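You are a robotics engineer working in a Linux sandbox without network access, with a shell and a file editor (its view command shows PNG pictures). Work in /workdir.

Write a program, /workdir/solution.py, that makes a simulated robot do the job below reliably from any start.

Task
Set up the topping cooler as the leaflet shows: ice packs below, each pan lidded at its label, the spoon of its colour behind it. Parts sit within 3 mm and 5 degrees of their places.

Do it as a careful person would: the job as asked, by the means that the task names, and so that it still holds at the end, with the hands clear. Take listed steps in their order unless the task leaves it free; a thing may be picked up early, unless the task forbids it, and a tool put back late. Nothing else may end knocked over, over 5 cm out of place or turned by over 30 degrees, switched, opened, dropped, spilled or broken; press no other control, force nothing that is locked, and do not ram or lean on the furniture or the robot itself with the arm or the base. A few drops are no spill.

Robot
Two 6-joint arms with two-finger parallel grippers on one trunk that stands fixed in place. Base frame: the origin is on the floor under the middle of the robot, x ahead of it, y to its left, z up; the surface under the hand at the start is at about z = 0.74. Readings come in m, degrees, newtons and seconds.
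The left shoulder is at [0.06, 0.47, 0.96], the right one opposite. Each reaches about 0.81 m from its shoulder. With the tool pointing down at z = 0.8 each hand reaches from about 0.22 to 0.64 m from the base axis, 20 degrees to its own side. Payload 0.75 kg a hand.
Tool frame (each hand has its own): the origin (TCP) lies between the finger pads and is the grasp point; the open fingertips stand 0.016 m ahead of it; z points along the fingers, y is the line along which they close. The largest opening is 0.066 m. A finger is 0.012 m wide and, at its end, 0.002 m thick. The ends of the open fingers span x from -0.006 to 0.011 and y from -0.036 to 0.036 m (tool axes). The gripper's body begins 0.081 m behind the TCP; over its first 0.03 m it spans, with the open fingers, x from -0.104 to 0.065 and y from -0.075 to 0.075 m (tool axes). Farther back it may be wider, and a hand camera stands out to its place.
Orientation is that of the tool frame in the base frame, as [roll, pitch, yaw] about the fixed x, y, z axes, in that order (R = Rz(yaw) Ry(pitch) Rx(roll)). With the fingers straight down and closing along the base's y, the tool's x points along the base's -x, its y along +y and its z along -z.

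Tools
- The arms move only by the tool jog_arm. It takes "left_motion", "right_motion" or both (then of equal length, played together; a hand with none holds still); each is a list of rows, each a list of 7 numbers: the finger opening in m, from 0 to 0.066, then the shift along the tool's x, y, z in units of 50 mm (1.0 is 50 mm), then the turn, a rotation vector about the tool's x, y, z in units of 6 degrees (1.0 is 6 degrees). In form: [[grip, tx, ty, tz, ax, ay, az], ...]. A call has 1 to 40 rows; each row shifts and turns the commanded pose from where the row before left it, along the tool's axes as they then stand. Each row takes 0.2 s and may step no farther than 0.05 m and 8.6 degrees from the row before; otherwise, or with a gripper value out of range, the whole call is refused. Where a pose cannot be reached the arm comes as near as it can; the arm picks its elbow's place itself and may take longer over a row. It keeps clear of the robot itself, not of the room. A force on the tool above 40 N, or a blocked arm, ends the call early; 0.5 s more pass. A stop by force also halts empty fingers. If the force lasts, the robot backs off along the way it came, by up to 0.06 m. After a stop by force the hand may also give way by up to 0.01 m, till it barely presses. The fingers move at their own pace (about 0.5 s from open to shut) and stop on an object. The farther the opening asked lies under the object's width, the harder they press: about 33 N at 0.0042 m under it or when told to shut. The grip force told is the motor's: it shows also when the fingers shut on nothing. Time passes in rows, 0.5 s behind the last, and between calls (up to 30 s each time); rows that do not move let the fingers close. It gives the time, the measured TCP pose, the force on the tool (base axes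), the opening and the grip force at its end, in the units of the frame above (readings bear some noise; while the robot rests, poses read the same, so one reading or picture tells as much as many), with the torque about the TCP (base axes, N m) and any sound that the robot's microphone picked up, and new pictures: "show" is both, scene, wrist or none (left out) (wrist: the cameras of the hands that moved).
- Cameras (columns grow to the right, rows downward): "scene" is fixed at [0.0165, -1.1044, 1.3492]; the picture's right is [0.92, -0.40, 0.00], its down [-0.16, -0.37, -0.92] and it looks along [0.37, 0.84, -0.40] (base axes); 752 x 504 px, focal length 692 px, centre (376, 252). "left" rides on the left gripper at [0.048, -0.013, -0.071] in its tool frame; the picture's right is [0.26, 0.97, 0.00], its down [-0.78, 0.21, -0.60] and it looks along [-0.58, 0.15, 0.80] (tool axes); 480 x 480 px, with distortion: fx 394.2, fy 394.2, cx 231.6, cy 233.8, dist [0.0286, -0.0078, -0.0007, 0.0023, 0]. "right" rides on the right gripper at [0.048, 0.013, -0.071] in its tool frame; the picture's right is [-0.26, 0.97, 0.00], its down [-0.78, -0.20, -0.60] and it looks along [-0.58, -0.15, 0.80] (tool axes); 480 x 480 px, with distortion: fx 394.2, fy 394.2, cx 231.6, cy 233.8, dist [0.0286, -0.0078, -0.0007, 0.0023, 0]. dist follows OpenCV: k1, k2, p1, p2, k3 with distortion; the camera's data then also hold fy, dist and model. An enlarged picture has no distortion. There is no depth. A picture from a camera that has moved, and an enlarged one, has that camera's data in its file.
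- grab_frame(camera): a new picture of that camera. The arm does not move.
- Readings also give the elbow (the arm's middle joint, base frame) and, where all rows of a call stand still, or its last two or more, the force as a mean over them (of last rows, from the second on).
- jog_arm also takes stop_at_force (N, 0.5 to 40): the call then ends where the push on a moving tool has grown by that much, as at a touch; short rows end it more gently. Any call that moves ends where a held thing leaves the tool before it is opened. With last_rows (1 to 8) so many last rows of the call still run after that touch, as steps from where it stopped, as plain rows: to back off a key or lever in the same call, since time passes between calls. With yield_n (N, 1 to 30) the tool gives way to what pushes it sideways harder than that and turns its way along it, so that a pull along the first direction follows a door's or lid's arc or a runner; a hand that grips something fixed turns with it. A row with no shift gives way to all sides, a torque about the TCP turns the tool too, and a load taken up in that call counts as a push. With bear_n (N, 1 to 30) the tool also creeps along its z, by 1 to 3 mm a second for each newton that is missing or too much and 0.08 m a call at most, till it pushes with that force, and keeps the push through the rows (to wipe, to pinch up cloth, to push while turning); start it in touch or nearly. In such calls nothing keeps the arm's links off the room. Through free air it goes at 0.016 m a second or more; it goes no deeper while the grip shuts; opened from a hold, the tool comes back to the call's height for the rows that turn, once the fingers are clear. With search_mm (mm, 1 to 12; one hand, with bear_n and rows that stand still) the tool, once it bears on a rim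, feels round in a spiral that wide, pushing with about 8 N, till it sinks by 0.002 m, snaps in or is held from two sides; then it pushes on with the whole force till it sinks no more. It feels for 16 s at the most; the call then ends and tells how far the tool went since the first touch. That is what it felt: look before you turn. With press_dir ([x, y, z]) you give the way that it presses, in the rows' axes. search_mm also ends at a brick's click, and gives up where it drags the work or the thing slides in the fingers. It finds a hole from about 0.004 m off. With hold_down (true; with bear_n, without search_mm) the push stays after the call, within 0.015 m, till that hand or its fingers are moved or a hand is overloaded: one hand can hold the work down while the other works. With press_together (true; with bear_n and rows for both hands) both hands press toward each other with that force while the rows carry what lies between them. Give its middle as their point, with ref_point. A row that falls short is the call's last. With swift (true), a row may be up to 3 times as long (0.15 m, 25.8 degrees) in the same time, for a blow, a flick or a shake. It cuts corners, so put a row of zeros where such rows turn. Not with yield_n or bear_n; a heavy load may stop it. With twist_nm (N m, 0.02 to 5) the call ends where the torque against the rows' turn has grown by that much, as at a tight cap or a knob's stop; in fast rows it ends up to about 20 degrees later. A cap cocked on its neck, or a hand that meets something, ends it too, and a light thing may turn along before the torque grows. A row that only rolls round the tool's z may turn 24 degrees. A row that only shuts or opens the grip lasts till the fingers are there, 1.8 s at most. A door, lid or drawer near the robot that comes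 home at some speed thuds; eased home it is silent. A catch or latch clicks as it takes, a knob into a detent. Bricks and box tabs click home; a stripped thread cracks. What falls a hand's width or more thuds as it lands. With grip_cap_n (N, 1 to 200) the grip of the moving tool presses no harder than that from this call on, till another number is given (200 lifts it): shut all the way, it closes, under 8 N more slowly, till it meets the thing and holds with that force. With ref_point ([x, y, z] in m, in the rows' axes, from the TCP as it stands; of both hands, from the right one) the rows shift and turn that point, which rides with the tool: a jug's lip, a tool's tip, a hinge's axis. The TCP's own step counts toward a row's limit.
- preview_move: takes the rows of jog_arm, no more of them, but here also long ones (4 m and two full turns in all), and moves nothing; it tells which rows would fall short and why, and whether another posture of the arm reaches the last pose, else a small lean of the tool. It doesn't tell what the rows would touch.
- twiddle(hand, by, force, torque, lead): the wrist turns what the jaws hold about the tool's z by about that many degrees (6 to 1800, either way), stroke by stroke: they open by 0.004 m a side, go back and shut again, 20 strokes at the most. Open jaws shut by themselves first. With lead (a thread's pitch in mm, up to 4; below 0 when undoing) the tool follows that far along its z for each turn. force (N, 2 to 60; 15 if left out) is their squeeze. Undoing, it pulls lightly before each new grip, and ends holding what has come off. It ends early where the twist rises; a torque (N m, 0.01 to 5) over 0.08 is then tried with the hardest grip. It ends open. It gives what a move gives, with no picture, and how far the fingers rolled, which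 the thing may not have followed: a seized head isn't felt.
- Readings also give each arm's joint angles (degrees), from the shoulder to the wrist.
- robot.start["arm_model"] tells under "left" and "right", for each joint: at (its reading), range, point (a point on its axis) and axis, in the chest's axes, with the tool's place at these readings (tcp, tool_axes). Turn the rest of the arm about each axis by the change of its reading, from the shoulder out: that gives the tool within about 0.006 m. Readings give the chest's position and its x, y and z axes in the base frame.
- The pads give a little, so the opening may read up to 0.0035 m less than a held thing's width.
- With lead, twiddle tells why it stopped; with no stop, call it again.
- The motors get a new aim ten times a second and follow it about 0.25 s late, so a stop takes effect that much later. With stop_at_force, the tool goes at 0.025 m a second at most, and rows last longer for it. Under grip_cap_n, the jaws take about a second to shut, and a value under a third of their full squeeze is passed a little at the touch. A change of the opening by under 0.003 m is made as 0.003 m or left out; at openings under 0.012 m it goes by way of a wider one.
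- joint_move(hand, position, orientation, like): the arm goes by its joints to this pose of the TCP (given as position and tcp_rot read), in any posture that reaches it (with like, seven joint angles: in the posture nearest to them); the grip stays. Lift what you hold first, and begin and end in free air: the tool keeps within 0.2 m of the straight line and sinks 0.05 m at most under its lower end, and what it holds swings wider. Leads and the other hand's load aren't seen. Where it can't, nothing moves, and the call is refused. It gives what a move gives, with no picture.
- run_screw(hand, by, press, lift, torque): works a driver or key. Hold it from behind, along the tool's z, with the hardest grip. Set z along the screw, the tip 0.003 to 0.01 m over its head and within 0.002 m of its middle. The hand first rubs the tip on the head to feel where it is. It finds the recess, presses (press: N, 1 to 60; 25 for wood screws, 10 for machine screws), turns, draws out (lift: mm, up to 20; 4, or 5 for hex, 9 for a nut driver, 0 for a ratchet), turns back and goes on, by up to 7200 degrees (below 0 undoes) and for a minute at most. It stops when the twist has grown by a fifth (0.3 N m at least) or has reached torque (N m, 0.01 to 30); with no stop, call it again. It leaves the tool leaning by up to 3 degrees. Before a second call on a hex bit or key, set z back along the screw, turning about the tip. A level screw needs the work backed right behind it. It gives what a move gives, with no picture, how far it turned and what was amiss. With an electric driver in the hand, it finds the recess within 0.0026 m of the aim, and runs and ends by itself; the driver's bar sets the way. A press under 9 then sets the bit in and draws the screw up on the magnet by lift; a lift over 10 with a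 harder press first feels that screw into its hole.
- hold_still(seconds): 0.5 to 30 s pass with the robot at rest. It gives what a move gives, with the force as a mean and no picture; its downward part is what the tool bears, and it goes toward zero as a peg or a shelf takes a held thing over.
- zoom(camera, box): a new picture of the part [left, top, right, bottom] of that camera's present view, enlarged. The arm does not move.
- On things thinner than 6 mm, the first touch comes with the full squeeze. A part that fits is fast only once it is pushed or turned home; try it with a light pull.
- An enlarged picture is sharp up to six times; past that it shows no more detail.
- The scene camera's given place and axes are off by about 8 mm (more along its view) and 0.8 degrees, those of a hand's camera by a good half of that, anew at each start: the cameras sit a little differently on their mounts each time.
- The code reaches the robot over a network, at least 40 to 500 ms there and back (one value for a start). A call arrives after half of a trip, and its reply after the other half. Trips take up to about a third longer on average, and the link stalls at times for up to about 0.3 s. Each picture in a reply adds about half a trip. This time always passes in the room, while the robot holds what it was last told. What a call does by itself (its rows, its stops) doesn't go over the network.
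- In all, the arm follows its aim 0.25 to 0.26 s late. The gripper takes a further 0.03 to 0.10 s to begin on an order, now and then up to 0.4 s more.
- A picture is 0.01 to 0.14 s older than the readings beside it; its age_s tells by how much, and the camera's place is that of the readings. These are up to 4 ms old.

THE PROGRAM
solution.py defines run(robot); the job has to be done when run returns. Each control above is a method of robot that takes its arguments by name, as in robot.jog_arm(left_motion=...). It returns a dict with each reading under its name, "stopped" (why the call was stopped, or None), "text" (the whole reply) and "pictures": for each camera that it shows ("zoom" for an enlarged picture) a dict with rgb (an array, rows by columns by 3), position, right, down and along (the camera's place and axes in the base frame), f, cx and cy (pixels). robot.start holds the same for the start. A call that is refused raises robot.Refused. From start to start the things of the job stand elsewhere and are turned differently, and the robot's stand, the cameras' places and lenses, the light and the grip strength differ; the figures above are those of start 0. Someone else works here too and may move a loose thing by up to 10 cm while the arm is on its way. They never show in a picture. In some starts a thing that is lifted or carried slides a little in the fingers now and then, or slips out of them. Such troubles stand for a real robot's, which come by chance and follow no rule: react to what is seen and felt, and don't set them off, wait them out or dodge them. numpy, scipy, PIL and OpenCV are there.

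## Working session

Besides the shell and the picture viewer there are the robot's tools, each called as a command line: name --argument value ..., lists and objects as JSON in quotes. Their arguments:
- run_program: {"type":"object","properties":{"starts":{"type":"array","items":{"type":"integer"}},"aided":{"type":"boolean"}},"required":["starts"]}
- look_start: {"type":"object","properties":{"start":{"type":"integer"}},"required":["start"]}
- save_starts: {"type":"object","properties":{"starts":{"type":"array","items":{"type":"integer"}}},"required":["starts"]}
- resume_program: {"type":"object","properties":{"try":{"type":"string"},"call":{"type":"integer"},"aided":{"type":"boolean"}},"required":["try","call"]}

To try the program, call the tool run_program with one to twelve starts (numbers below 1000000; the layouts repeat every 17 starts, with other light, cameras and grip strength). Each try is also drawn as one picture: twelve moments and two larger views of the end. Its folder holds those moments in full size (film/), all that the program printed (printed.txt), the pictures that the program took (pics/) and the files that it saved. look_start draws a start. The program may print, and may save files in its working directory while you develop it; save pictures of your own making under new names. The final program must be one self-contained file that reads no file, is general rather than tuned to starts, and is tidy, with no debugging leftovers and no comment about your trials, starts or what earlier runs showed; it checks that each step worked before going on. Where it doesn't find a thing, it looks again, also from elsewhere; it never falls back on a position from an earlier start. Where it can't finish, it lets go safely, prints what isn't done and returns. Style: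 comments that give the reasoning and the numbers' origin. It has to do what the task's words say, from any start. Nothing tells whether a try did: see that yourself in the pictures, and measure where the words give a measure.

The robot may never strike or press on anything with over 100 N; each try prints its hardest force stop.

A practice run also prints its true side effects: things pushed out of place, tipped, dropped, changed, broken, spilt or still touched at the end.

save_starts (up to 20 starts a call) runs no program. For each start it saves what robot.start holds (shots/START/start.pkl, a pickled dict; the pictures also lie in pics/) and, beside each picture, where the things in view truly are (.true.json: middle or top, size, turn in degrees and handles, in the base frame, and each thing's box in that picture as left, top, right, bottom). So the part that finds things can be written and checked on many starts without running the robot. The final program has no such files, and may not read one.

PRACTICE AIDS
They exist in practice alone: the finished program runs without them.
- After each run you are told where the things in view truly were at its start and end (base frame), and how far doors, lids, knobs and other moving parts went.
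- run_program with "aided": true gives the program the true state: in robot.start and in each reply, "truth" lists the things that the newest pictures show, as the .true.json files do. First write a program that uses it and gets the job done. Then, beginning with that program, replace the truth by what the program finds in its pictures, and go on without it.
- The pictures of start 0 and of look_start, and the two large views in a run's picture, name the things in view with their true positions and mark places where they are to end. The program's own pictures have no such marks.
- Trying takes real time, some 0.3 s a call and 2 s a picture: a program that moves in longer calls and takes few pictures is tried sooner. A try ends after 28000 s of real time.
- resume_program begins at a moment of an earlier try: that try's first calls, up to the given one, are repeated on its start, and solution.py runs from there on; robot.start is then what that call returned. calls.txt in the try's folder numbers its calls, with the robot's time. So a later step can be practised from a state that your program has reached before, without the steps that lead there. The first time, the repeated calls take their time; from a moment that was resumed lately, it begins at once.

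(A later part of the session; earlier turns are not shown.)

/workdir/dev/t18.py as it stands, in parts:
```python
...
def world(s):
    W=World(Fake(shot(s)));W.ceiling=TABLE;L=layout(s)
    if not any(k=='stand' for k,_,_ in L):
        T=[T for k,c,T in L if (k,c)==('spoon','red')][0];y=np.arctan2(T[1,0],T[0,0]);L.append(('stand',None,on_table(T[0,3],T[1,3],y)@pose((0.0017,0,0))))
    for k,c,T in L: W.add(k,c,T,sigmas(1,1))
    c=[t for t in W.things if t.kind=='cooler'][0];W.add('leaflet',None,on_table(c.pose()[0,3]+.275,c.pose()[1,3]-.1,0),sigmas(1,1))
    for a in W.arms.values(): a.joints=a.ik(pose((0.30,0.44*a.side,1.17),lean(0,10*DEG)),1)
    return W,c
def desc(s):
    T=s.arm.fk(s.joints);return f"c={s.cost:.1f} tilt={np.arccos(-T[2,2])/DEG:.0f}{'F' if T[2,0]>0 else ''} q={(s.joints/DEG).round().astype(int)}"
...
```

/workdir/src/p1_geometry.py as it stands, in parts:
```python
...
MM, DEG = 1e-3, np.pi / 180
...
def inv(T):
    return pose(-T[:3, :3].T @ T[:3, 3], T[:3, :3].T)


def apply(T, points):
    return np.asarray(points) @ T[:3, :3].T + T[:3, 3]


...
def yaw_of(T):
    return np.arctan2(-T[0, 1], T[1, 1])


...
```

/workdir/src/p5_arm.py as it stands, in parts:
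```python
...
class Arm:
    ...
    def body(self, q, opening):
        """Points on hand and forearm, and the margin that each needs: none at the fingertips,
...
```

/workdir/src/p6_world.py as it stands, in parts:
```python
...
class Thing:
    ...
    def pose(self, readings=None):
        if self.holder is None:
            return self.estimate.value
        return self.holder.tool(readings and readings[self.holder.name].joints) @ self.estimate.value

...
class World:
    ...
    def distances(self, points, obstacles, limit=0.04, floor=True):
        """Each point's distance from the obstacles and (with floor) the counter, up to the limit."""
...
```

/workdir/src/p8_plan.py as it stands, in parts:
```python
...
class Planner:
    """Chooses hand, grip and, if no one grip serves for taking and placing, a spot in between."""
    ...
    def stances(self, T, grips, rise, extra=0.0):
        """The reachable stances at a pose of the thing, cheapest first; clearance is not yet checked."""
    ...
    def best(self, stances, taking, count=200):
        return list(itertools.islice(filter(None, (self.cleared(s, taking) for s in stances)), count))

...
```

```bash
cd /workdir && cat src/p8_plan.py dev/hooks.py dev/lib.py dev/e7.py dev/t15.py dev/t18.py dev/t19.py
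```

```text
# ---------------------------------------------------------------------------- planning

# tool: its pose in the thing's frame; width: of what it grips; opening: to come and go with.
Grip = namedtuple('Grip', 'tool width opening cost')
# A way to have the fingers on a thing that is at a pose.
Stance = namedtuple('Stance', 'cost arm grip thing joints')
HALF_TURN = pose(rotation=rot_z(np.pi))
SLACK = 8 * MM                  # how much the fingers open to let go
LOOK, NEAR = 0.055, 0.024       # heights over a grip for the first and the last look


def make_grips(x, y, z, heading, width, opening, cost=0.0, tilts=range(-60, 61, 10)):
    """Grips with the fingertips' lowest corner at (x, y, z) mm, in all tilts and from both ends."""
    grips = []
    for turn, tilt in itertools.product((0, 180), tilts):
        R = lean((heading + turn) * DEG, tilt * DEG)
        tip = np.array([x, y, z + 5 * abs(np.sin(tilt * DEG))])     # the tips are 10 mm wide
        grips.append(Grip(pose((tip - R @ (2.25, 0, 16)) * MM, R), width * MM, opening * MM, cost))
    return grips


# Grips cost more the farther they are from a part's middle, as it may then turn in the fingers.
GRIPS = {
    # The tips stay 3 mm over the cooler's ribs.
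    'ice pack': [g for x in range(-36, 37, 12) for g in make_grips(x, 0, 9, 0, 54, 66, (x / 20) ** 2)],
    # By a cross bar; an end bar or a rail serves only to fetch a frame that lies far away.
    'frame': [g for x in (-39.5, 39.5) for y in (-36, -24, -12, 0, 12, 24, 36)
              for g in make_grips(x, y, 3.5, 90, 28.2, 42, (y / 24) ** 2)]
             + [g for y in (-58.2, 58.2) for g in make_grips(0, y, 3.5, 0, 13.6, 30, 4)],
    # By the collar, with the tips 8 mm over the frame.
    'pan': [g for x in (-14, 0, 14) for g in make_grips(x, 0, 42, 0, 58, 66, (x / 14) ** 2)],
    # By the knob, or by the plate's edges where the knob is out of reach.
    'lid': [g for x in (-6, 0, 6) for g in make_grips(x, 0, 13.5, 0, 14, 34, (x / 12) ** 2)]
           + [g for x in (-36, 36) for g in make_grips(x, 0, 3, 0, 58, 66, 6)],
    # By the handle's end, the tips ending at its axis so that it can also be laid on the counter.
    'spoon': [g for z in (112, 100) for g in make_grips(0, 0, z, 0, 12, 30, (112 - z) / 12, range(-70, 71, 10))],
}
# Heights over its seat, mm, at which a part is still free: for a look, and just over its guides.
ENTRY = {'ice pack': (66, 10), 'frame': (34, 17), 'pan': (52, 37), 'lid': (26, 9), 'spoon': (78, 63)}


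def releases(kind, seat):
    """(pose, cost) at which a part may be let go so that it ends on its seat, cheapest first.

    Far seats are out of reach unless the hand is higher, or leans farther toward the robot, than
    a square grip allows.  So an ice pack may be set down on one edge or corner, and a spoon may be
    turned a little in its slot and left to slide the last of the way.
    """
    found = [(seat, 0), (seat @ HALF_TURN, 0)]
    if kind == 'spoon':
        found = [(shifted(seat @ pose(rotation=rot_z(yaw * DEG)), UP * high * MM), high / 10 + abs(yaw) / 2)
                 for high in (0, 12, 24) for yaw in (0, 6, -6, 12, -12)]
    if kind == 'ice pack':
        found = []
        for roll, pitch in itertools.product((0, 4, -4, 8, -8), (0, 5, -5, 10, -10, 15, -15)):
            corner = pose(np.array([np.sign(pitch) * 48.5, -np.sign(roll) * 23, 4]) * MM)   # inside its rounding
            T = seat @ corner @ pose(rotation=rot((roll * DEG, 0, 0)) @ rot_y(pitch * DEG)) @ inv(corner)
            found += [(T @ turn, abs(roll) / 2 + abs(pitch) / 3) for turn in (np.eye(4), HALF_TURN)]
    return sorted(found, key=lambda f: f[1])


def strain(arm, q):
    """What speaks against a posture: a stretched arm is limp, a straight wrist unsteady, a joint
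    near its end leaves no room to correct, and a camera that looks level sees little."""
    read = (q - arm.offset.value) / DEG
    spare = np.minimum(read - arm.LOW / DEG, arm.HIGH / DEG - read)
    T = arm.fk(q)
    return (max(55 - read[2], 0) ** 2 / 250 + max(30 - abs(read[4]), 0) ** 2 / 200
            + (np.maximum(12 - spare[3:], 0) ** 2).sum() / 100 + 3 * (1 + T[2, 2])
            + 2 * (1 + (T @ arm.mount.value)[2, 2]) + 0.5 * (q[4] < 0))


class Planner:
    """Chooses hand, grip and, if no one grip serves for taking and placing, a spot in between."""

    def __init__(self, world, thing):
        self.world, self.thing = world, thing
        self.obstacles = world.obstacles([thing])
        self.rests = (LYING, LYING @ HALF_TURN) if thing.kind == 'spoon' else (np.eye(4),)
        self.grips = [(arm, grip) for arm in world.arms.values() for grip in GRIPS[thing.kind]]

    def stances(self, T, grips, rise, extra=0.0):
        """The reachable stances at a pose of the thing, cheapest first; clearance is not yet checked."""
        found = []
        for arm, grip in grips:
            tool = T @ grip.tool
            if tool[2, 2] > -0.3 or np.linalg.norm(arm.wrist(tool)) > 0.6:
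                continue
            for bend in (1, -1):
                q = arm.reach(tool, bend)
                above = None if q is None else arm.reach(shifted(tool, UP * rise), bend)
                if above is not None and np.abs(above - q).max() < 60 * DEG:
                    found.append(Stance(extra + (strain(arm, q) + strain(arm, above)) / 2, arm, grip, T, q))
        return sorted(found, key=lambda s: s.cost + s.grip.cost)

    def cleared(self, stance, taking):
        """The stance with the cost of narrow gaps added, or None if the hand would touch something."""
        own = [(self.thing.shape, inv(stance.thing))]
        grip = stance.grip
        points, margin = stance.arm.body(stance.joints, grip.opening if taking else min(grip.width + SLACK, OPEN))
        gap = self.world.distances(points, self.obstacles, 0.015)
        # The open fingers are close to the thing itself by design, and it is measured from nearby.
        gap = np.minimum(gap, self.world.distances(points, own, 0.015) + 1.5 * MM) - margin
        tips, rest = gap[margin < 0.2 * MM].min(), gap[margin >= 0.2 * MM].min()
        if min(tips, rest) < 0.4 * MM:
            return None
        return stance._replace(cost=stance.cost + (max(2.5 * MM - tips, 0) + max(4 * MM - rest, 0)) / (2 * MM))

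    def best(self, stances, taking, count=200):
        return list(itertools.islice(filter(None, (self.cleared(s, taking) for s in stances)), count))

    def pair(self, takes, gives):
        """The cheapest (cost, take, give) with one hand and grip.  A pan must stay level between them."""
        pairs = [(a.cost + b.cost + a.grip.cost + np.abs(a.joints - b.joints).max() / 4, a, b)
                 for a in takes for b in gives if a.arm is b.arm and a.grip is b.grip]
        for cost, a, b in sorted(pairs, key=lambda p: p[0]):
            if self.thing.kind != 'pan' or self.world.line(a.arm, a.joints, b.joints):
                return cost, a, b
        return None

    def spots(self):
        """Free poses on the counter in front of the robot, with 20 mm all round."""
        for y, x in itertools.product((0, 0.06, -0.06, 0.12, -0.12, 0.2, -0.2, 0.3, -0.3, 0.4), (0.3, 0.35, 0.4, 0.46)):
            for yaw, rest in itertools.product(range(0, 360, 30), self.rests):
                T = on_table(x, y, yaw * DEG) @ rest
                points = apply(T, self.thing.shape.skin)
                # The counter's near edge is at x = 0.15 to 0.2.
                if points[:, 0].min() > 0.23 and self.world.distances(points, self.obstacles, floor=False).min() > 0.02:
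                    yield T

    def plan(self, targets, impatience=0.0):
        """The next (take, give, final): straight to one of the (pose, cost) targets, or to a spot."""
        entry = ENTRY[self.thing.kind][0] * MM
        takes, gives = self.best(self.stances(self.thing.pose(), self.grips, LOOK), True), []
        for T, cost in targets:
            if cost < min([s.cost + s.grip.cost for s in gives], default=np.inf):
                gives += self.best(self.stances(T, self.grips, entry, cost), False)
        if not takes or not gives:
            raise Trouble(f"no hand can {'place' if takes else 'take'} the {self.thing.name}")
        direct = self.pair(takes, gives)
        bound, best = (direct[0] - 5 - impatience, (*direct[1:], True)) if direct else (np.inf, None)
        takes, gives = (self.varied(stances) for stances in (takes, gives))
        least = min([s.cost + s.grip.cost for s in gives], default=np.inf)
        floor = least + min([s.cost + s.grip.cost for s in takes], default=np.inf)
        for T in self.spots():
            if bound < floor + 2.5:     # no two legs can be much cheaper
                break
            first = self.leg(takes, T, False)
            if first and first[0] + least < bound:
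                # If no second leg exists, a spot near the middle at least brings the part within reach.
                second = self.leg(gives, T, True)
                cost = first[0] + (second[0] if second else 50 + 50 * abs(T[1, 3]))
                if cost < bound:
                    bound, best = cost, (*first[1:], False)
        if best is None:
            raise Trouble(f'there is no free spot to change the grip on the {self.thing.name}')
        log('  plan', self.thing.name, round(bound, 1), direct and round(direct[0], 1))
        return best

    def varied(self, stances):
        """The best few for each hand, of those whose grip also suits the thing at rest on the counter."""
        def steep(s):
            return min((rest @ s.grip.tool)[2, 2] for rest in self.rests)

        ranked = sorted([s for s in stances if steep(s) < -0.6], key=lambda s: s.cost + s.grip.cost + 3 * steep(s))
        return [s for name in ('left', 'right') for s in [s for s in ranked if s.arm.name == name][:10]]

    def leg(self, known, T, leaving):
        """The cheapest leg between one of the known stances and the thing at T."""
        grips = list({(s.arm.name, id(s.grip)): (s.arm, s.grip) for s in known}.values())
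        there = self.best(self.stances(T, grips, LOOK), leaving, 4)
        return self.pair(there, known) if leaving else self.pair(known, there)




# ======== development hooks (not part of the final program)
import pickle, time, sys
np.set_printoptions(precision=3, suppress=True, linewidth=170)
LOG = open('log.txt', 'w')
def say(*a):
    print(*a, file=LOG, flush=True)
log = say
class Recorder:
    def __init__(s, robot):
        s.r = robot; s.start = robot.start; s.Refused = robot.Refused; s.n = 0; s.calls = []; s.truth = robot.start.get('truth'); s.last = robot.start
    def __getattr__(s, name):
        f = getattr(s.r, name)
        def call(**kw):
            s.n += 1
            try: reply = f(**kw)
            except s.Refused as e:
                say('REFUSED', name, e); s.calls.append((name, kw, None)); raise
            keep = {k: v for k, v in reply.items() if k != 'text' or reply.get('stopped')}
            keep['pictures'] = {c: {**p, 'rgb': cv2.imencode('.png', p['rgb'])[1]} for c, p in (reply.get('pictures') or {}).items()}
            s.calls.append((name, kw, keep))
            if reply.get('truth'): s.truth = reply['truth']
            if 'left_position' in reply: s.last = reply
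            if reply.get('stopped'): say('STOPPED', s.n, reply['text'][:400])
            if 'sound' in reply and reply['sound']: say('SOUND', s.n, reply['sound'])
            return reply
        return call
    def save(s): pickle.dump((s.start, s.calls), open('calls.pkl', 'wb'))
"""offline helpers: loads src as one module"""
import glob,pickle,sys,json,time,os
exec(''.join(open(f).read() for f in sorted(glob.glob('/workdir/src/p[1-9]*.py'))))
np.set_printoptions(precision=3, suppress=True, linewidth=170)
log=print
class Fake:
    class Refused(Exception): pass
    def __init__(s,start): s.start=start
def shot(n): return pickle.load(open(f'/workdir/shots/{n}/start.pkl','rb'))
def calls(run,start=None):
    f=glob.glob(f'/workdir/runs/{run:03d}_*/calls.pkl')[0]
    st,cs=pickle.load(open(f,'rb'))
    for name,kw,r in cs:
        if r:
            for p in r['pictures'].values(): p['rgb']=cv2.imdecode(p['rgb'],-1)
    return st,cs
def save(ims,fn,cols=3):
    h=max(i.shape[0] for i in ims);w=max(i.shape[1] for i in ims);rows=(len(ims)+cols-1)//cols;M=np.zeros((rows*h,cols*w,3),np.uint8)
    for k,i in enumerate(ims): M[k//cols*h:k//cols*h+i.shape[0],k%cols*w:k%cols*w+i.shape[1]]=np.clip(i,0,255) if i.ndim==3 else np.clip(i,0,255)[...,None]
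    cv2.imwrite(fn,M[...,::-1])
def overlay(view,items,scale=1,visible=None):
    im=cv2.resize(np.clip(view.image,0,255).astype(np.uint8),None,fx=scale,fy=scale,interpolation=cv2.INTER_CUBIC)
    for it in items:
        S,M=it[:2];vis=it[2] if len(it)>2 else (lambda p:np.ones(len(p),bool));col=it[3] if len(it)>3 else (0,255,0)
        for u in edge_samples(S,view,M,vis,4).pixel: cv2.circle(im,tuple(((u+.5)*scale-.5).round().astype(int)),0 if scale<2 else 1,col,-1)
    return im
KIND={'ice pack':('ice pack',None,0),'pan frame':('frame',None,0),'strawberry pan':('pan','red',90),'blueberry pan':('pan','blue',90),'chocolate chip pan':('pan','brown',90),'topping lid':('lid',None,90),'red topping spoon':('spoon','red',90),'blue topping spoon':('spoon','blue',90),'brown topping spoon':('spoon','brown',90),'spoon drying stand':('stand',None,90),'topping cooler':('cooler',None,90)}
def truth_pose(t):
    kind,colour,dy=KIND.get(t['name'],('leaflet',None,90) if 'leaflet' in t['name'] else (None,None,0))
    if kind is None: return None
    R=rot_z((t['yaw']+dy)*DEG)
    if kind=='spoon':
        R=R@rot_y(t['tilt']*DEG); return kind,colour,pose(np.array(t['centre'])-R[:,2]*0.065,R)
    return kind,colour,pose([t['centre'][0],t['centre'][1],t['centre'][2]-t['size'][2]/2],R)
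def layout(n):
    out=[]
    for f in glob.glob(f'/workdir/shots/{n}/pics/*.true.json'):
        for t in json.load(open(f))['things']:
            p=truth_pose(t)
            if p and not any(p[0]==o[0] and np.linalg.norm(p[2][:3,3]-o[2][:3,3])<0.005 for o in out): out.append(p)
    if not any(o[0]=='cooler' for o in out): out.append(('cooler',None,on_table(.544,{9:.02,16:-.03}[n],0)))
    return out
def calls(run,start):
    f=glob.glob(f'/workdir/runs/{run:03d}_start{start}/calls.pkl')[0]
    st,cs=pickle.load(open(f,'rb'))
    for name,kw,r in cs:
        if r:
            for p in r['pictures'].values(): p['rgb']=cv2.imdecode(p['rgb'],-1)
    return st,cs
def replay(run,start):
    st,cs=calls(run,start);W=World(Fake(st));views=[]
    for k,(name,kw,r) in enumerate(cs):
        if not r: continue
        if 'left_position' in r:
            for a in W.arms.values(): a.note(r)
        for c,p in r['pictures'].items():
            c=kw.get('camera',c)
            if c in W.arms: a=W.arms[c];a.note_pose(camera_pose(p)@inv(a.given_mount),a.joints)
            v=View(p,c,W.readings());v.truth=r.get('truth');v.call=k+1;views.append(v)
    return W,views
import copy
SUPPORT=globals().get('SUPPORT') or {k:0.25 for k in SHAPES}
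def fingers(W,views):
    for name,arm in W.arms.items():
        vs=[v for v in views if v.camera==name]
        m=copy.copy(vs[0]);m.image=np.mean([v.image for v in vs[:4]],0)
        S=draw_fingers(vs[0].readings[name].opening);model=lambda:inv(arm.mount.value)
        M,cov=W.belief.expect(model,[arm.mount])
        f=fit_edges(S,m,M,cov,lambda p:np.ones(len(p),bool))
        W.belief.fuse(model,[arm.mount],f.pose,f.information)
def calibrated(run,s,n=None):
    W,views=replay(run,s);fingers(W,views)
    T=[T for k,c,T in layout(s%17) if k=='cooler'][0]
    c=W.add('cooler',None,T,sigmas(np.array([20,20,1.2]),np.array([.15,.15,4])))
    for v in views[::-1]:
        for a in W.arms.values(): a.unsettle(0)
        f=W.fit(v,c)
        if f and f.support>.25 and f.count>100: W.belief.fuse(*W.relation(v,c),f.pose,f.information)
    for a in W.arms.values(): a.unsettle(0)
    W.fix=c.pose()@inv(T)
    return W,views
SUPPORT={}
SURVEY=((0.30,0.44,1.08,-5,-8),(0.47,0.40,1.03,-10,-8),(0.36,0.16,1.02,-25,-10),(0.28,0.18,1.05,15,-14))
def spread(W,arm,target,n):
    obstacles=W.obstacles();nb=W.keep_off(W.other(arm));c=[]
    for heading,tilt,distance in itertools.product(range(0,360,15),range(-60,61,15),(0.26,0.34)):
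        T=W.aim(arm,target,heading*DEG,tilt*DEG,distance)
        q=arm.reach(T,1)
        view=(T@arm.mount.value)[2,2]
        if q is not None and view<-0.5 and abs(q[3])<120*DEG and abs(q[5])<150*DEG and W.room(arm,q,obstacles,nb)>0.03: c.append(q)
    c=np.array(c);say(len(c))
    pick=[arm.true_joints()]
    w=np.array([2,2,2,1,1.5,.7])
    for _ in range(n): pick.append(c[np.argmax(np.min([np.linalg.norm((c-p)*w,axis=1) for p in pick],0))])
    order=pick[:1];rest=pick[1:]
    while rest: order.append(rest.pop(int(np.argmin([np.linalg.norm(r-order[-1]) for r in rest]))))
    return order[1:]
def run(robot):
    R=Recorder(robot); W=World(R); views=[]
    try:
        for arm in W.arms.values(): W.home(arm)
        W.picture('scene')
        for arm in W.arms.values():
            for x,y,z,heading,tilt in SURVEY:
                q=arm.reach(pose((x,y*arm.side,z),lean(heading*arm.side*DEG,tilt*DEG)),1)
                W.travel(arm,q); say(arm.name,(q-arm.true_joints())/DEG,arm.bias/DEG)
                W.picture(arm.name)
            W.home(arm)
        c=[t for n,k,r in R.calls if r for t in r.get('truth') or [] if t['name']=='topping cooler'][0]['centre']
        W.add('leaflet',None,on_table(c[0]+0.275,c[1]-0.1,0),sigmas(1,1))
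        W.ceiling=0.89
        for arm in W.arms.values():
            for q in spread(W,arm,np.array(c)+(0,0,0.02),7):
                try: W.travel(arm,q)
                except Trouble as e: say(e); continue
                say(arm.name,q/DEG,(q-arm.true_joints())/DEG,arm.bias/DEG)
                W.picture(arm.name)
            W.home(arm)
    finally: R.save()
from lib import *
import lib
for s in (0,3,12):
    W,views=replay(10,s);L=layout(s)
    sv=views[1:9];calibrate_mount(W,W.arms['left'],sv[:4]);calibrate_mount(W,W.arms['right'],sv[4:])
    c=W.add('cooler',None,np.eye(4),sigmas(1,1));ig=W.belief.snapshot()
    print(s,search(W,sv[:4],c));T=[T for k,_,T in L if k=='cooler'][0];print(between(T,c.pose())/sigmas(1,1))
    t0=time.time();calibrate_arms(W,c,views[1:],ig);print(between(T,c.pose())/sigmas(1,1),time.time()-t0)
    fix=c.pose()@inv(T);lib.log=lambda *a:0
    for k,col in [('leaflet',None),('frame',None),*[('pan',x) for x in COLOURS],('ice pack',None),('ice pack',None),('stand',None),*[('lid',None)]*4]:
        t0=time.time();t=W.add(k,col,np.eye(4),sigmas(1,1));ok=search(W,sv,t)
        e=[between(fix@T,t.pose())/sigmas(1,1) for kk,cc,T in L if (kk,cc)==(k,col)]
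        print(t.name,ok,min(e,key=lambda e:np.linalg.norm(e[:3])) if e else t.pose()[:3,3],f'{time.time()-t0:.1f}s')
    lib.log=print
    save([overlay(v,[(t.shape,inv(W.camera(v.camera,v.readings))@t.pose(),W.visibility(v,t)) for t in W.things]) for v in views[:9]],f'm{s}.png',3)
from lib import *
import lib
lib.log=lambda *a:0
def world(s):
    W=World(Fake(shot(s)));W.ceiling=TABLE;L=layout(s)
    if not any(k=='stand' for k,_,_ in L):
        T=[T for k,c,T in L if (k,c)==('spoon','red')][0];y=np.arctan2(T[1,0],T[0,0]);L.append(('stand',None,on_table(T[0,3],T[1,3],y)@pose((0.0017,0,0))))
    for k,c,T in L: W.add(k,c,T,sigmas(1,1))
    c=[t for t in W.things if t.kind=='cooler'][0];W.add('leaflet',None,on_table(c.pose()[0,3]+.275,c.pose()[1,3]-.1,0),sigmas(1,1))
    for a in W.arms.values(): a.joints=a.ik(pose((0.30,0.44*a.side,1.17),lean(0,10*DEG)),1)
    return W,c
def desc(s):
    T=s.arm.fk(s.joints);return f"c={s.cost:.1f} tilt={np.arccos(-T[2,2])/DEG:.0f}{'F' if T[2,0]>0 else ''} q={(s.joints/DEG).round().astype(int)}"
if __name__=='__main__':
  for s in map(int,sys.argv[1:]):
    W,c=world(s);C=c.pose();P=lambda x,y,z,yaw=0:C@pose(np.array([x,y,z])*MM,rot_z(yaw*DEG))
    get=lambda k,col=None:[t for t in W.things if t.kind==k and t.colour==col]
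    Y=dict(red=79,blue=0,brown=-79)
    ice=sorted(get('ice pack'),key=lambda t:t.pose()[0,3]);lids=sorted(get('lid'),key=lambda t:t.pose()[0,3])
    jobs=[(ice[0],P(-14,-58,12,90)),(ice[1],P(-14,58,12,90)),(get('frame')[0],P(-14,0,58,90))]+[(get('pan',k)[0],P(-14,y,36)) for k,y in Y.items()]+[(t,P(-14,y,90)) for t,y in zip(lids,Y.values())]+[(get('spoon',k)[0],P(76,Y[k],12)) for k in('brown','red','blue')]
    print('== layout',s,C[:2,3])
    for t,T in jobs:
        tg=releases(t.kind,T)
        for n in range(4):
            t0=time.time()
            try: a,b,fin=Planner(W,t).plan(tg,3*n)
            except Trouble as e: print('   FAIL',e);break
            print(f"{t.name:11s} {a.arm.name:5s} g={a.grip.cost:.1f} {desc(a)} -> {'seat+%.0f/%.0f'%((b.thing[2,3]-T[2,3])/MM,min(np.linalg.norm(between(X,b.thing)[3:]) for X in (T,T@HALF_TURN))/DEG) if fin else b.thing[:2,3].round(2)} {desc(b)} {time.time()-t0:.1f}s")
            t.estimate.value=b.thing
            if fin: break
        t.estimate.value=T
from t18 import *
for s,y in ((3,-58),(7,58)):
    W,c=world(s);C=c.pose();seat=C@pose(np.array([-14,y,12])*MM,rot_z(90*DEG))
    t=[t for t in W.things if t.kind=='ice pack'][0];P=Planner(W,t)
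    for pitch,roll in itertools.product((0,5,10,15),(0,4,8,12)):
      out=[]
      for sg in(1,-1):
       edge = pose((-sg*48.5*MM, -np.sign(-roll) * 23 * MM, 4 * MM))
       T = seat @ edge @ pose(rotation=rot((-roll * DEG, 0, 0))@rot_y(-sg*pitch*DEG)) @ inv(edge)
       for x in (12,24,32,40):
        for g in make_grips(x*sg,0,9,0,54,64,tilts=range(-60,61,5)):
          for arm in W.arms.values():
                q=arm.reach(T@g.tool,1)
                if q is None: continue
                pts,m=arm.body(q,.064);gap=W.distances(pts,P.obstacles,.015)-m;k=gap.argmin();rest=gap[m>.0002].min()
                out.append((round(gap[k]/MM,1),round(rest/MM,1),arm.name,x,round(np.arccos(-(T@g.tool)[2,2])/DEG),(T@g.tool)[2,0]>0,(q/DEG).round()[1:3],(apply(inv(T@g.tool),pts[k])/MM).round()))
      out=[o for o in out if o[0]>.4];out.sort(key=lambda o:-min(o[1],4)+o[3]/20+o[6][0]/2)
      print(s,pitch,roll,len(out),*(out[0] if out else ''))
```

View /workdir/start0/pics/000_scene.png

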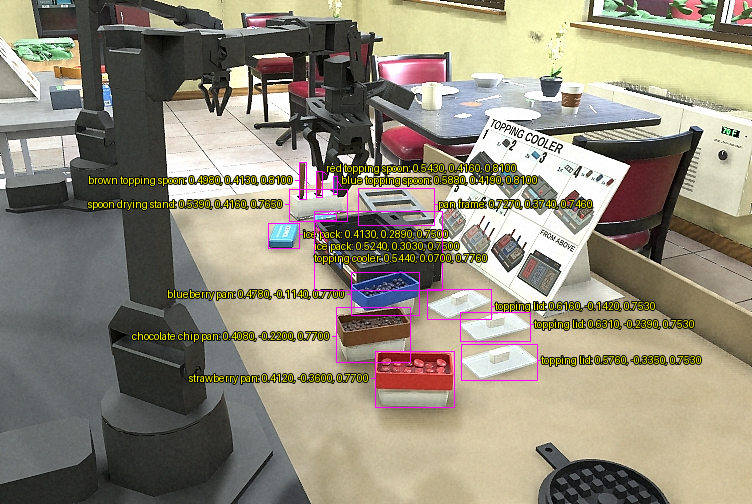

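```bash
cd /workdir && grep -B3 -A1 FAIL dev/o1.txt dev/o2.txt; head -60 dev/o1.txt; ls runs; cat shots/0/pics/*scene*.true.json | head -c 3000
```

```text
dev/o1.txt-blue pan    left  g=0.0 c=0.4 tilt=20F q=[-64  57  50  16  59 131] -> seat+0/0 c=0.3 tilt=20F q=[-42  44  69  16  53 130] 0.5s
dev/o1.txt-brown pan   right g=0.0 c=0.3 tilt=10F q=[  38   46   70   -8   57 -136] -> [0.3 0. ] c=0.3 tilt=10F q=[  67   43   76  -11   58 -108] 0.3s
dev/o1.txt-brown pan   left  g=0.0 c=0.4 tilt=30F q=[-75  42  84  38  52  83] -> seat+0/0 c=0.5 tilt=30F q=[-50  52  55  28  56 118] 0.5s
dev/o1.txt:   FAIL no hand can take the lid
dev/o1.txt-lid         right g=0.0 c=0.4 tilt=30F q=[  32   57   60  -22   39 -137] -> [0.3 0. ] c=0.4 tilt=30F q=[ 75  45  84 -39  50 -80] 0.7s
--
dev/o2.txt-blue pan    left  g=0.0 c=0.5 tilt=30F q=[-65  57  53  27  51 122] -> seat+0/0 c=0.4 tilt=30F q=[-44  40  79  31  43 116] 0.4s
dev/o2.txt-brown pan   right g=0.0 c=0.3 tilt=10F q=[32 53 57  5 79 30] -> [0.3 0. ] c=0.3 tilt=10F q=[59 50 62  9 74 56] 0.3s
dev/o2.txt-brown pan   left  g=0.0 c=0.4 tilt=30F q=[-75  42  84  38  52  83] -> seat+0/0 c=0.5 tilt=30F q=[-50  52  55  28  56 118] 0.5s
dev/o2.txt:   FAIL no hand can take the lid
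dev/o2.txt-lid         right g=0.0 c=0.5 tilt=30F q=[  35   61   51  -28   50 -120] -> [0.3 0. ] c=0.4 tilt=30F q=[ 75  45  84 -39  50 -80] 0.5s
dev/o2.txt-lid         left  g=0.0 c=0.3 tilt=10F q=[-67  46  76  11  54 107] -> seat+0/0 c=0.3 tilt=10F q=[-39  47  55   7  70 139] 0.7s
dev/o2.txt:   FAIL no hand can take the lid
dev/o2.txt-brown spoon left  g=0.0 c=1.4 tilt=45F q=[ -7  -2 149 112  21  46] -> seat+0/0 c=2.4 tilt=50F q=[-48  59  42  47  51 111] 0.2s
--
dev/o2.txt-lid         left  g=0.0 c=0.3 tilt=10F q=[-67  46  76  11  54 107] -> seat+0/0 c=0.3 tilt=10F q=[-37  43  63   7  66 141] 0.9s
dev/o2.txt-lid         right g=0.0 c=0.3 tilt=20F q=[  26   57   56  -11   49 -148] -> [0.3 0. ] c=0.3 tilt=20F q=[ 71  45  81 -25  50 -94] 0.4s
dev/o2.txt-lid         left  g=0.0 c=0.3 tilt=20F q=[-71  45  81  25  50  94] -> seat+0/0 c=0.4 tilt=20F q=[-45  50  52  16  65 130] 0.6s
dev/o2.txt:   FAIL no hand can take the lid
dev/o2.txt-brown spoon left  g=0.0 c=4.1 tilt=65 q=[ -23   21  130  106   53 -149] -> seat+24/6 c=12.0 tilt=70 q=[-52  62  44  77  44 -92] 2.8s
== layout 0 [0.544 0.07 ]
ice pack    left  g=0.4 c=0.4 tilt=30F q=[-44  36 103  35  56  47] -> seat+0/0 c=0.8 tilt=30F q=[ -36   63   46  -29   56 -112] 3.4s
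ice pack    left  g=0.0 c=0.3 tilt=20F q=[-28  47  76  21  64  62] -> seat+0/0 c=0.3 tilt=20F q=[ -30   52   65  -21   55 -108] 1.7s
frame       left  g=0.0 c=1.7 tilt=30 q=[-4 62 51 -4 38  7] -> seat+0/0 c=1.6 tilt=30 q=[-45  43  75  31  43 -64] 0.9s
red pan     right g=0.0 c=0.3 tilt=10F q=[  22   18  122  -13   34 -121] -> [0.3 0. ] c=0.3 tilt=10F q=[  67   43   76  -11   58 -108] 0.5s
red pan     left  g=0.0 c=0.3 tilt=10F q=[-67  43  76  11  58 108] -> seat+0/0 c=0.3 tilt=10F q=[-37  45  65   7  63 141] 1.2s
blue pan    right g=0.0 c=0.3 tilt=10F q=[  43   44   74   -7   54 -143] -> [0.3 0. ] c=0.3 tilt=10F q=[  67   43   76  -11   58 -108] 1.0s
blue pan    left  g=0.0 c=0.3 tilt=20F q=[-71  42  81  24  54  96] -> seat+0/0 c=0.4 tilt=20F q=[-45  51  54  16  62 129] 1.3s
brown pan   right g=0.0 c=0.4 tilt=30F q=[ 48  24 119 -55  30 -78] -> seat+0/0 c=1.7 tilt=30F q=[  52   60   40  -26   63 -119] 0.5s
lid         right g=0.0 c=0.3 tilt=20F q=[  17   39   93   -9   29 -159] -> [0.3 0. ] c=0.3 tilt=20F q=[ 71  45  81 -25  50 -94] 1.1s
lid         left  g=0.0 c=0.3 tilt=10F q=[-67  46  76  11  54 107] -> seat+0/0 c=0.3 tilt=10F q=[-37  43  63   7  66 141] 1.8s
lid         right g=0.0 c=0.5 tilt=20F q=[  33   60   49   -8   52 -156] -> [0.3 0. ] c=0.3 tilt=20F q=[ 71  45  81 -25  50 -94] 1.4s
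lid         left  g=0.0 c=0.3 tilt=20F q=[-71  45  81  25  50  94] -> seat+0/0 c=0.4 tilt=20F q=[-45  50  52  16  65 130] 1.7s
lid         right g=0.0 c=1.0 tilt=40F q=[  28   48   84  -56   21 -105] -> seat+0/0 c=0.8 tilt=40F q=[  54   54   51  -39   56 -108] 1.2s
brown spoon left  g=0.0 c=2.0 tilt=65F q=[-16  17 141 154  45  10] -> [0.3  0.26] c=1.1 tilt=20 q=[ -59   40   92   11   65 -155] 4.7s
brown spoon right g=0.0 c=1.6 tilt=30 q=[ 65  61  53  19  40 -37] -> seat+0/6 c=6.1 tilt=60F q=[ 50  60  46 -63  42 -99] 0.4s
red spoon   left  g=0.0 c=0.4 tilt=25F q=[ -9  19 106  10  31 160] -> seat+0/0 c=0.6 tilt=30F q=[-35  47  56  21  54 135] 0.1s
blue spoon  left  g=1.0 c=0.9 tilt=35F q=[ -8  24 105  23  18 148] -> seat+0/0 c=2.0 tilt=40F q=[-44  57  43  33  54 122] 0.1s
== layout 1 [ 0.544 -0.03 ]
ice pack    right g=0.0 c=0.5 tilt=20F q=[  65   61   49  -12   53 -146] -> seat+0/0 c=0.3 tilt=20F q=[ 33  56  56  20  58 114] 1.8s
ice pack    left  g=0.4 c=0.3 tilt=20F q=[-42  53  65  18  73  54] -> seat+0/0 c=2.1 tilt=20F q=[ -37   65   39  -18   65 -121] 1.8s
frame       left  g=0.2 c=0.9 tilt=40F q=[  -8   66   47  -38   40 -118] -> [0.3 0. ] c=0.7 tilt=40F q=[-80  54  73  49  57  70] 1.0s
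frame       right g=0.0 c=0.3 tilt=20F q=[ 69  40  92 -28  44 -91] -> seat+0/0 c=0.3 tilt=20F q=[  45   53   54  -16   60 -128] 1.3s
red pan     right g=1.0 c=1.2 tilt=50F q=[ -1  22 144 156  37   7] -> seat+0/0 c=3.1 tilt=50F q=[  61   68   34  -50   60 -100] 0.4s
blue pan    right g=1.0 c=1.9 tilt=20F q=[  37   32   99  -22   35 -125] -> seat+0/0 c=1.4 tilt=20F q=[  49   58   42  -16   68 -126] 0.4s
brown pan   right g=0.0 c=0.4 tilt=20F q=[  24   24  115  -19   24 -141] -> seat+0/0 c=0.3 tilt=20F q=[  42   45   66  -16   55 -130] 0.6s
lid         right g=0.0 c=0.3 tilt=20F q=[  26   55   60  -11   47 -150] -> [0.3 0. ] c=0.3 tilt=20F q=[ 71  45  81 -25  50 -94] 1.3s
lid         left  g=0.0 c=0.4 tilt=30F q=[-75  45  84  39  50  80] -> seat+0/0 c=0.4 tilt=30F q=[-49  49  57  27  57 119] 1.9s
lid         right g=0.0 c=0.5 tilt=30F q=[  16   45   83  -22   25 -144] -> seat+0/0 c=0.6 tilt=30F q=[  51   53   49  -26   61 -120] 1.3s
lid         right g=0.2 c=2.1 tilt=30 q=[ 5 64 44 -3 42  5] -> seat+0/0 c=1.6 tilt=30 q=[ 45  39  75 -29  48  61] 0.8s
brown spoon left  g=0.0 c=2.2 tilt=65F q=[-28  11 155 164  52   4] -> [0.35 0.26] c=1.1 tilt=20 q=[ -54   44   84   13   69 -150] 6.5s
brown spoon right g=0.0 c=2.5 tilt=40 q=[ 59  63  54  37  34 -57] -> seat+0/0 c=1.2 tilt=50F q=[  43   46   67  -55   39 -102] 0.3s
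red spoon   left  g=0.0 c=2.0 tilt=55F q=[-24   9 142 161  27  11] -> seat+0/0 c=2.6 tilt=60F q=[-49  56  55  68  45  90] 0.3s
blue spoon  left  g=0.0 c=2.5 tilt=65F q=[-23  19 137 167  41   6] -> [0.3  0.26] c=1.1 tilt=20 q=[ -59   40   92   11   65 -155] 4.9s
blue spoon  right g=0.0 c=1.6 tilt=30 q=[ 65  61  53  19  40 -37] -> seat+0/0 c=3.0 tilt=60F q=[ 50  60  47 -64  47 -95] 0.5s
== layout 2 [0.544 0.07 ]
ice pack    left  g=0.4 c=0.4 tilt=30F q=[-40  39  98  32  60  46] -> seat+0/0 c=2.1 tilt=30F q=[ -37   68   36  -27   60 -117] 3.2s
ice pack    left  g=0.0 c=0.3 tilt=10F q=[-13  46  77 -11  60 -68] -> seat+0/0 c=0.3 tilt=10F q=[ -33   55   57   -9   63 -119] 1.1s
frame       left  g=4.0 c=2.4 tilt=40F q=[-12  67  44   8  29 168] -> [0.3  0.12] c=0.8 tilt=40F q=[ -49   28  136 -120   29  -23] 0.9s
frame       left  g=0.0 c=0.3 tilt=20F q=[-62  27 120  39  29  84] -> seat+0/0 c=0.3 tilt=20F q=[-42  46  67  17  53 129] 1.3s
red pan     right g=0.0 c=0.3 tilt=20F q=[  17   26  111  -13   25 -153] -> [0.3  0.06] c=0.3 tilt=20F q=[ 73  53  58 -21  64 -99] 0.4s
red pan     left  g=0.0 c=0.3 tilt=10F q=[-64  34  93  12  49 109] -> seat+0/0 c=0.3 tilt=10F q=[-37  45  65   7  63 141] 0.5s
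blue pan    left  g=0.0 c=0.5 tilt=30F q=[-68  57  54  32  63  97] -> seat+0/0 c=0.4 tilt=30F q=[-48  47  65  29  50 117] 0.5s
brown pan   right g=0.0 c=0.4 tilt=30F q=[ 54  32 103 -41  48 -70] -> seat+0/0 c=1.7 tilt=30F q=[  52   60   40  -26   63 -119] 0.4s
lid         right g=0.2 c=2.6 tilt=20F q=[  39   66   38  -19   69 -109] -> [0.3 0. ] c=0.3 tilt=20F q=[ 70  45  80 -25  51 -95] 1.0s
lid         left  g=0.0 c=0.3 tilt=10F q=[-67  46  76  11  54 107] -> seat+0/0 c=0.3 tilt=10F q=[-37  43  63   7  66 141] 0.7s
lid         right g=0.0 c=0.3 tilt=20F q=[  17   54   62  -18   51 -126] -> [0.3 0. ] c=0.3 tilt=20F q=[ 71  45  81 -25  50 -94] 0.4s
lid         left  g=0.0 c=0.3 tilt=20F q=[-71  45  81  25  50  94] -> seat+0/0 c=0.4 tilt=20F q=[-45  50  52  16  65 130] 1.0s
lid         right g=0.0 c=0.7 tilt=40F q=[  24   62   54  -29   30 -138] -> seat+0/0 c=0.8 tilt=40F q=[  54   54   51  -39   56 -108] 0.7s
brown spoon left  g=0.0 c=2.1 tilt=65F q=[-22   8 167 153  60   3] -> [0.3  0.26] c=1.1 tilt=20 q=[ -59   40   92   11   65 -155] 4.6s
brown spoon right g=0.0 c=1.6 tilt=30 q=[ 65  61  53  19  40 -37] -> seat+0/6 c=6.1 tilt=60F q=[ 50  60  46 -63  42 -99] 0.3s
red spoon   left  g=0.0 c=0.6 tilt=25F q=[ -8  -2 136  13  22 157] -> seat+0/0 c=0.6 tilt=30F q=[-35  47  56  21  54 135] 0.1s
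blue spoon  left  g=0.0 c=1.8 tilt=55F q=[-10   7 147 157  30  13] -> seat+0/0 c=2.6 tilt=60F q=[-47  52  62  72  42  86] 0.1s
== layout 3 [0.594 0.07 ]
ice pack    left  g=0.4 c=1.6 tilt=30 q=[-10  42  91 -36  57 120] -> seat+14/16 c=12.2 tilt=45 q=[-30  68  40 -47  54  84] 5.2s
ice pack    left  g=0.0 c=0.9 tilt=20F q=[-11  63  44 -20  77 -77] -> seat+0/0 c=1.1 tilt=20F q=[ -27   63   42  -19   67 -111] 1.4s
frame       left  g=0.2 c=2.0 tilt=40F q=[  -1   65   49   -9   27 -168] -> seat+0/0 c=1.2 tilt=40F q=[ -44   46   75 -133  -38  -77] 1.1s
red pan     right g=0.0 c=0.3 tilt=10F q=[16 38 85  6 65 32] -> [0.3 0. ] c=0.3 tilt=10F q=[59 50 62  9 74 56] 0.4s
red pan     left  g=0.0 c=0.3 tilt=20F q=[-71  42  81  24  54  96] -> seat+0/0 c=0.3 tilt=20F q=[-36  48  60  14  56 138] 0.5s
blue pan    right g=0.0 c=0.3 tilt=10F q=[  38   50   63   -6   59 -145] -> [0.3 0. ] c=0.3 tilt=10F q=[  67   43   76  -11   58 -108] 0.3s
002_start11
003_start11
004_start4
005_start13
006_start13
007_start8
008_start1
009_start0
010_start0
010_start12
010_start3
011_start4
{"time_s": 0.0, "things": [{"name": "ice pack", "centre": [0.413, 0.289, 0.75], "size": [0.105, 0.054, 0.02], "yaw": -115.0, "tilt": 0, "foot_top_z": [0.74, 0.76], "box": [268, 223, 299, 248]}, {"name": "ice pack", "centre": [0.524, 0.303, 0.75], "size": [0.105, 0.054, 0.02], "yaw": -101.0, "tilt": 0, "foot_top_z": [0.74, 0.76], "box": [314, 214, 336, 220]}, {"name": "pan frame", "centre": [0.727, 0.374, 0.746], "size": [0.24, 0.13, 0.012], "yaw": -99.0, "tilt": 0, "foot_top_z": [0.74, 0.752], "box": [358, 188, 434, 225]}, {"name": "strawberry pan", "centre": [0.412, -0.36, 0.77], "size": [0.058, 0.11, 0.06], "yaw": -116.0, "tilt": 0, "foot_top_z": [0.74, 0.8], "box": [375, 351, 454, 407]}, {"name": "topping lid", "centre":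 [0.616, -0.142, 0.753], "size": [0.058, 0.11, 0.026], "yaw": -77.0, "tilt": 0, "foot_top_z": [0.74, 0.766], "box": [427, 289, 491, 319]}, {"name": "red topping spoon", "centre": [0.543, 0.416, 0.81], "size": [0.026, 0.01, 0.13], "yaw": -86.0, "tilt": 5, "foot_top_z": [0.745, 0.875], "box": [316, 171, 322, 197]}, {"name": "blueberry pan", "centre": [0.478, -0.114, 0.77], "size": [0.058, 0.11, 0.06], "yaw": -81.0, "tilt": 0, "foot_top_z": [0.74, 0.8], "box": [351, 272, 419, 315]}, {"name": "topping lid", "centre": [0.631, -0.239, 0.753], "size": [0.058, 0.11, 0.026], "yaw": -89.0, "tilt": 0, "foot_top_z": [0.74, 0.766], "box": [460, 312, 530, 341]}, {"name": "blue topping spoon", "centre": [0.588, 0.419, 0.81], "size": [0.026, 0.01, 0.13], "yaw": -86.0, "tilt": 5, "foot_top_z": [0.745, 0.875], "box": [333, 176, 337, 194]}, {"name": "chocolate chip pan", "centre": [0.408, -0.22, 0.77], "size": [0.058, 0.11, 0.06], "yaw": -97.0, "tilt": 0, "foot_top_z": [0.74, 0.8], "box": [336, 307, 410, 362]}, {"name": "topping lid", "centre": [0.576, -0.335, 0.753], "size": [0.058, 0.11, 0.026], "yaw": -87.0, "tilt": 0, "foot_top_z": [0.74, 0.766], "box": [461, 344, 537, 380]}, {"name": "brown topping spoon", "centre": [0.498, 0.413, 0.81], "size": [0.026, 0.01, 0.13], "yaw": -86.0, "tilt": 5, "foot_top_z": [0.745, 0.875], "box": [299, 162, 306, 199]}, {"name": "spoon drying stand", "centre": [0.539, 0.416, 0.765], "size": [0.056, 0.13, 0.05], "yaw": -86.0, "tilt": 0, "foot_top_z": [0.74, 0.79], "box": [289, 189, 347, 221]}, {"name": "topping cooler", "centre": [0.544, 0.07, 0.776], "size": [0.262, 0.18, 0.072], "yaw": -90.0, "tilt": 0, "foot_top_z": [0.74, 0.812], "box": [314, 211, 442, 290]}]}
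```

```bash
cd /workdir/dev && cat > t20.py <<'EOF'
from t18 import *
for s in (4,12,13):
    W,c=world(s);C=c.pose()
    print('layout',s,C[:2,3])
    W.things=[t for t in W.things if t.kind in('cooler','leaflet','lid','stand')]
    for t in [t for t in W.things if t.kind=='lid']:
        T=t.pose();print(' lid',T[:3,3],round(yaw_of(T)/DEG))
        P=Planner(W,t)
        st=P.stances(T,P.grips,LOOK);ok=P.best(st,True)
        print('   reach',len(st),'clear',len(ok))
        if not ok:
          for a in st[:12]:
            pts,m=a.arm.body(a.joints,a.grip.opening);gap=W.distances(pts,P.obstacles,.015)-m;k=gap.argmin()
            g2=W.distances(pts,[(t.shape,inv(T))],.015)+1.5*MM-m;k2=g2.argmin()
            print('    ',a.arm.name,a.grip.cost,desc(a),round(gap[k]/MM,1),(apply(inv(T@a.grip.tool),pts[k])/MM).round(),pts[k].round(3),round(g2[k2]/MM,1))
EOF
python t20.py
```

```text
layout 4 [0.544 0.12 ]
 lid [ 0.64  -0.085  0.74 ] 0
   reach 48 clear 0
     right 0.0 c=1.2 tilt=50F q=[ 43  65  52 -59  38 -97] -7.0 [ -30.  -76. -102.] [ 0.529 -0.009  0.808] 3.3
     right 0.25 c=1.2 tilt=50F q=[ 43  64  54 -60  37 -95] -7.0 [ -30.  -76. -102.] [ 0.523 -0.009  0.808] 3.3
     right 0.25 c=1.2 tilt=40F q=[  42   66   44  -38   44 -117] -0.5 [-16. -76. -76.] [ 0.561 -0.009  0.815] 5.1
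     right 0.0 c=1.5 tilt=40F q=[  41   68   41  -37   45 -118] -0.5 [-16. -76. -76.] [ 0.567 -0.009  0.815] 5.1
     right 0.25 c=1.2 tilt=50F q=[ 43  67  49 -57  38 -99] -7.0 [ -30.  -76. -102.] [ 0.535 -0.009  0.808] 3.3
     right 0.0 c=1.7 tilt=50F q=[ 43  65  52 121 -38  83] -7.0 [ -30.  -76. -102.] [ 0.529 -0.009  0.808] 3.3
     right 0.0 c=1.7 tilt=60F q=[ 44  66  57 -82  38 -73] -25.1 [-108.   -8.  -99.] [ 0.485 -0.077  0.72 ] -23.6
     right 0.25 c=1.7 tilt=50F q=[ 43  64  54 120 -37  85] -7.0 [ -30.  -76. -102.] [ 0.523 -0.009  0.808] 3.3
     right 0.25 c=1.7 tilt=40F q=[ 42  66  44 142 -44  63] -0.5 [-16. -76. -76.] [ 0.561 -0.009  0.815] 5.1
     right 0.25 c=1.7 tilt=60F q=[ 45  65  59 -84  38 -72] -25.1 [-108.   -8.  -99.] [ 0.479 -0.077  0.72 ] -23.6
     right 0.25 c=1.7 tilt=60F q=[ 44  67  55 -81  38 -75] -25.1 [-108.  -23.  -99.] [ 0.491 -0.062  0.72 ] -23.6
     right 0.0 c=2.0 tilt=40F q=[ 41  68  41 143 -45  62] -0.5 [-16. -76. -76.] [ 0.567 -0.009  0.815] 5.1
 lid [ 0.64  -0.176  0.74 ] 3
   reach 95 clear 77
 lid [ 0.7   -0.295  0.74 ] 34
   reach 82 clear 64
layout 12 [0.544 0.12 ]
 lid [ 0.618 -0.069  0.74 ] 178
   reach 48 clear 0
     right 0.0 c=1.2 tilt=50F q=[ 46  65  52 -59  42 -93] -6.1 [-30. -62. -96.] [ 0.514 -0.003  0.805] 3.3
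     right 0.0 c=1.3 tilt=40F q=[  44   67   42  -39   47 -113] -0.5 [-16. -62. -76.] [ 0.547 -0.004  0.815] 5.1
     right 0.25 c=1.1 tilt=40F q=[  45   66   45  -40   47 -111] -0.5 [-16. -62. -76.] [ 0.541 -0.004  0.815] 5.1
     right 0.25 c=1.2 tilt=50F q=[ 47  64  54 -60  41 -91] -6.1 [-16. -62. -88.] [ 0.522 -0.003  0.811] 3.3
     right 0.25 c=1.2 tilt=50F q=[ 46  66  50 -58  42 -95] -6.3 [-30. -62. -96.] [ 0.52  -0.003  0.805] 3.3
     right 0.0 c=1.7 tilt=50F q=[ 46  65  52 121 -42  87] -6.1 [-30. -62. -96.] [ 0.514 -0.003  0.805] 3.3
     right 0.0 c=1.7 tilt=60F q=[ 48  66  57 -80  42 -73] -25.1 [-108.  -23.  -99.] [ 0.464 -0.041  0.72 ] -23.6
     right 0.0 c=1.8 tilt=40F q=[ 44  67  42 141 -47  67] -0.5 [-16. -62. -76.] [ 0.547 -0.004  0.815] 5.1
     right 0.25 c=1.6 tilt=40F q=[ 45  66  45 140 -47  69] -0.5 [-16. -62. -76.] [ 0.541 -0.004  0.815] 5.1
     right 0.25 c=1.7 tilt=50F q=[ 47  64  54 120 -41  89] -6.1 [-16. -62. -88.] [ 0.522 -0.003  0.811] 3.3
     right 0.25 c=1.7 tilt=60F q=[ 48  65  59 -81  42 -71] -25.1 [-108.  -23.  -99.] [ 0.458 -0.04   0.72 ] -23.6
     right 0.25 c=1.7 tilt=60F q=[ 47  67  55 -79  42 -74] -25.1 [-108.  -23.  -99.] [ 0.47  -0.041  0.72 ] -23.6
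 lid [ 0.633 -0.159  0.74 ] -10
   reach 87 clear 69
 lid [ 0.746 -0.284  0.74 ] -30
   reach 0 clear 0
layout 13 [0.544 0.07 ]
 lid [ 0.631 -0.136  0.74 ] 14
   reach 85 clear 67
 lid [ 0.64  -0.227  0.74 ] 0
   reach 102 clear 84
 lid [ 0.685 -0.367  0.74 ] -57
   reach 0 clear 0
```

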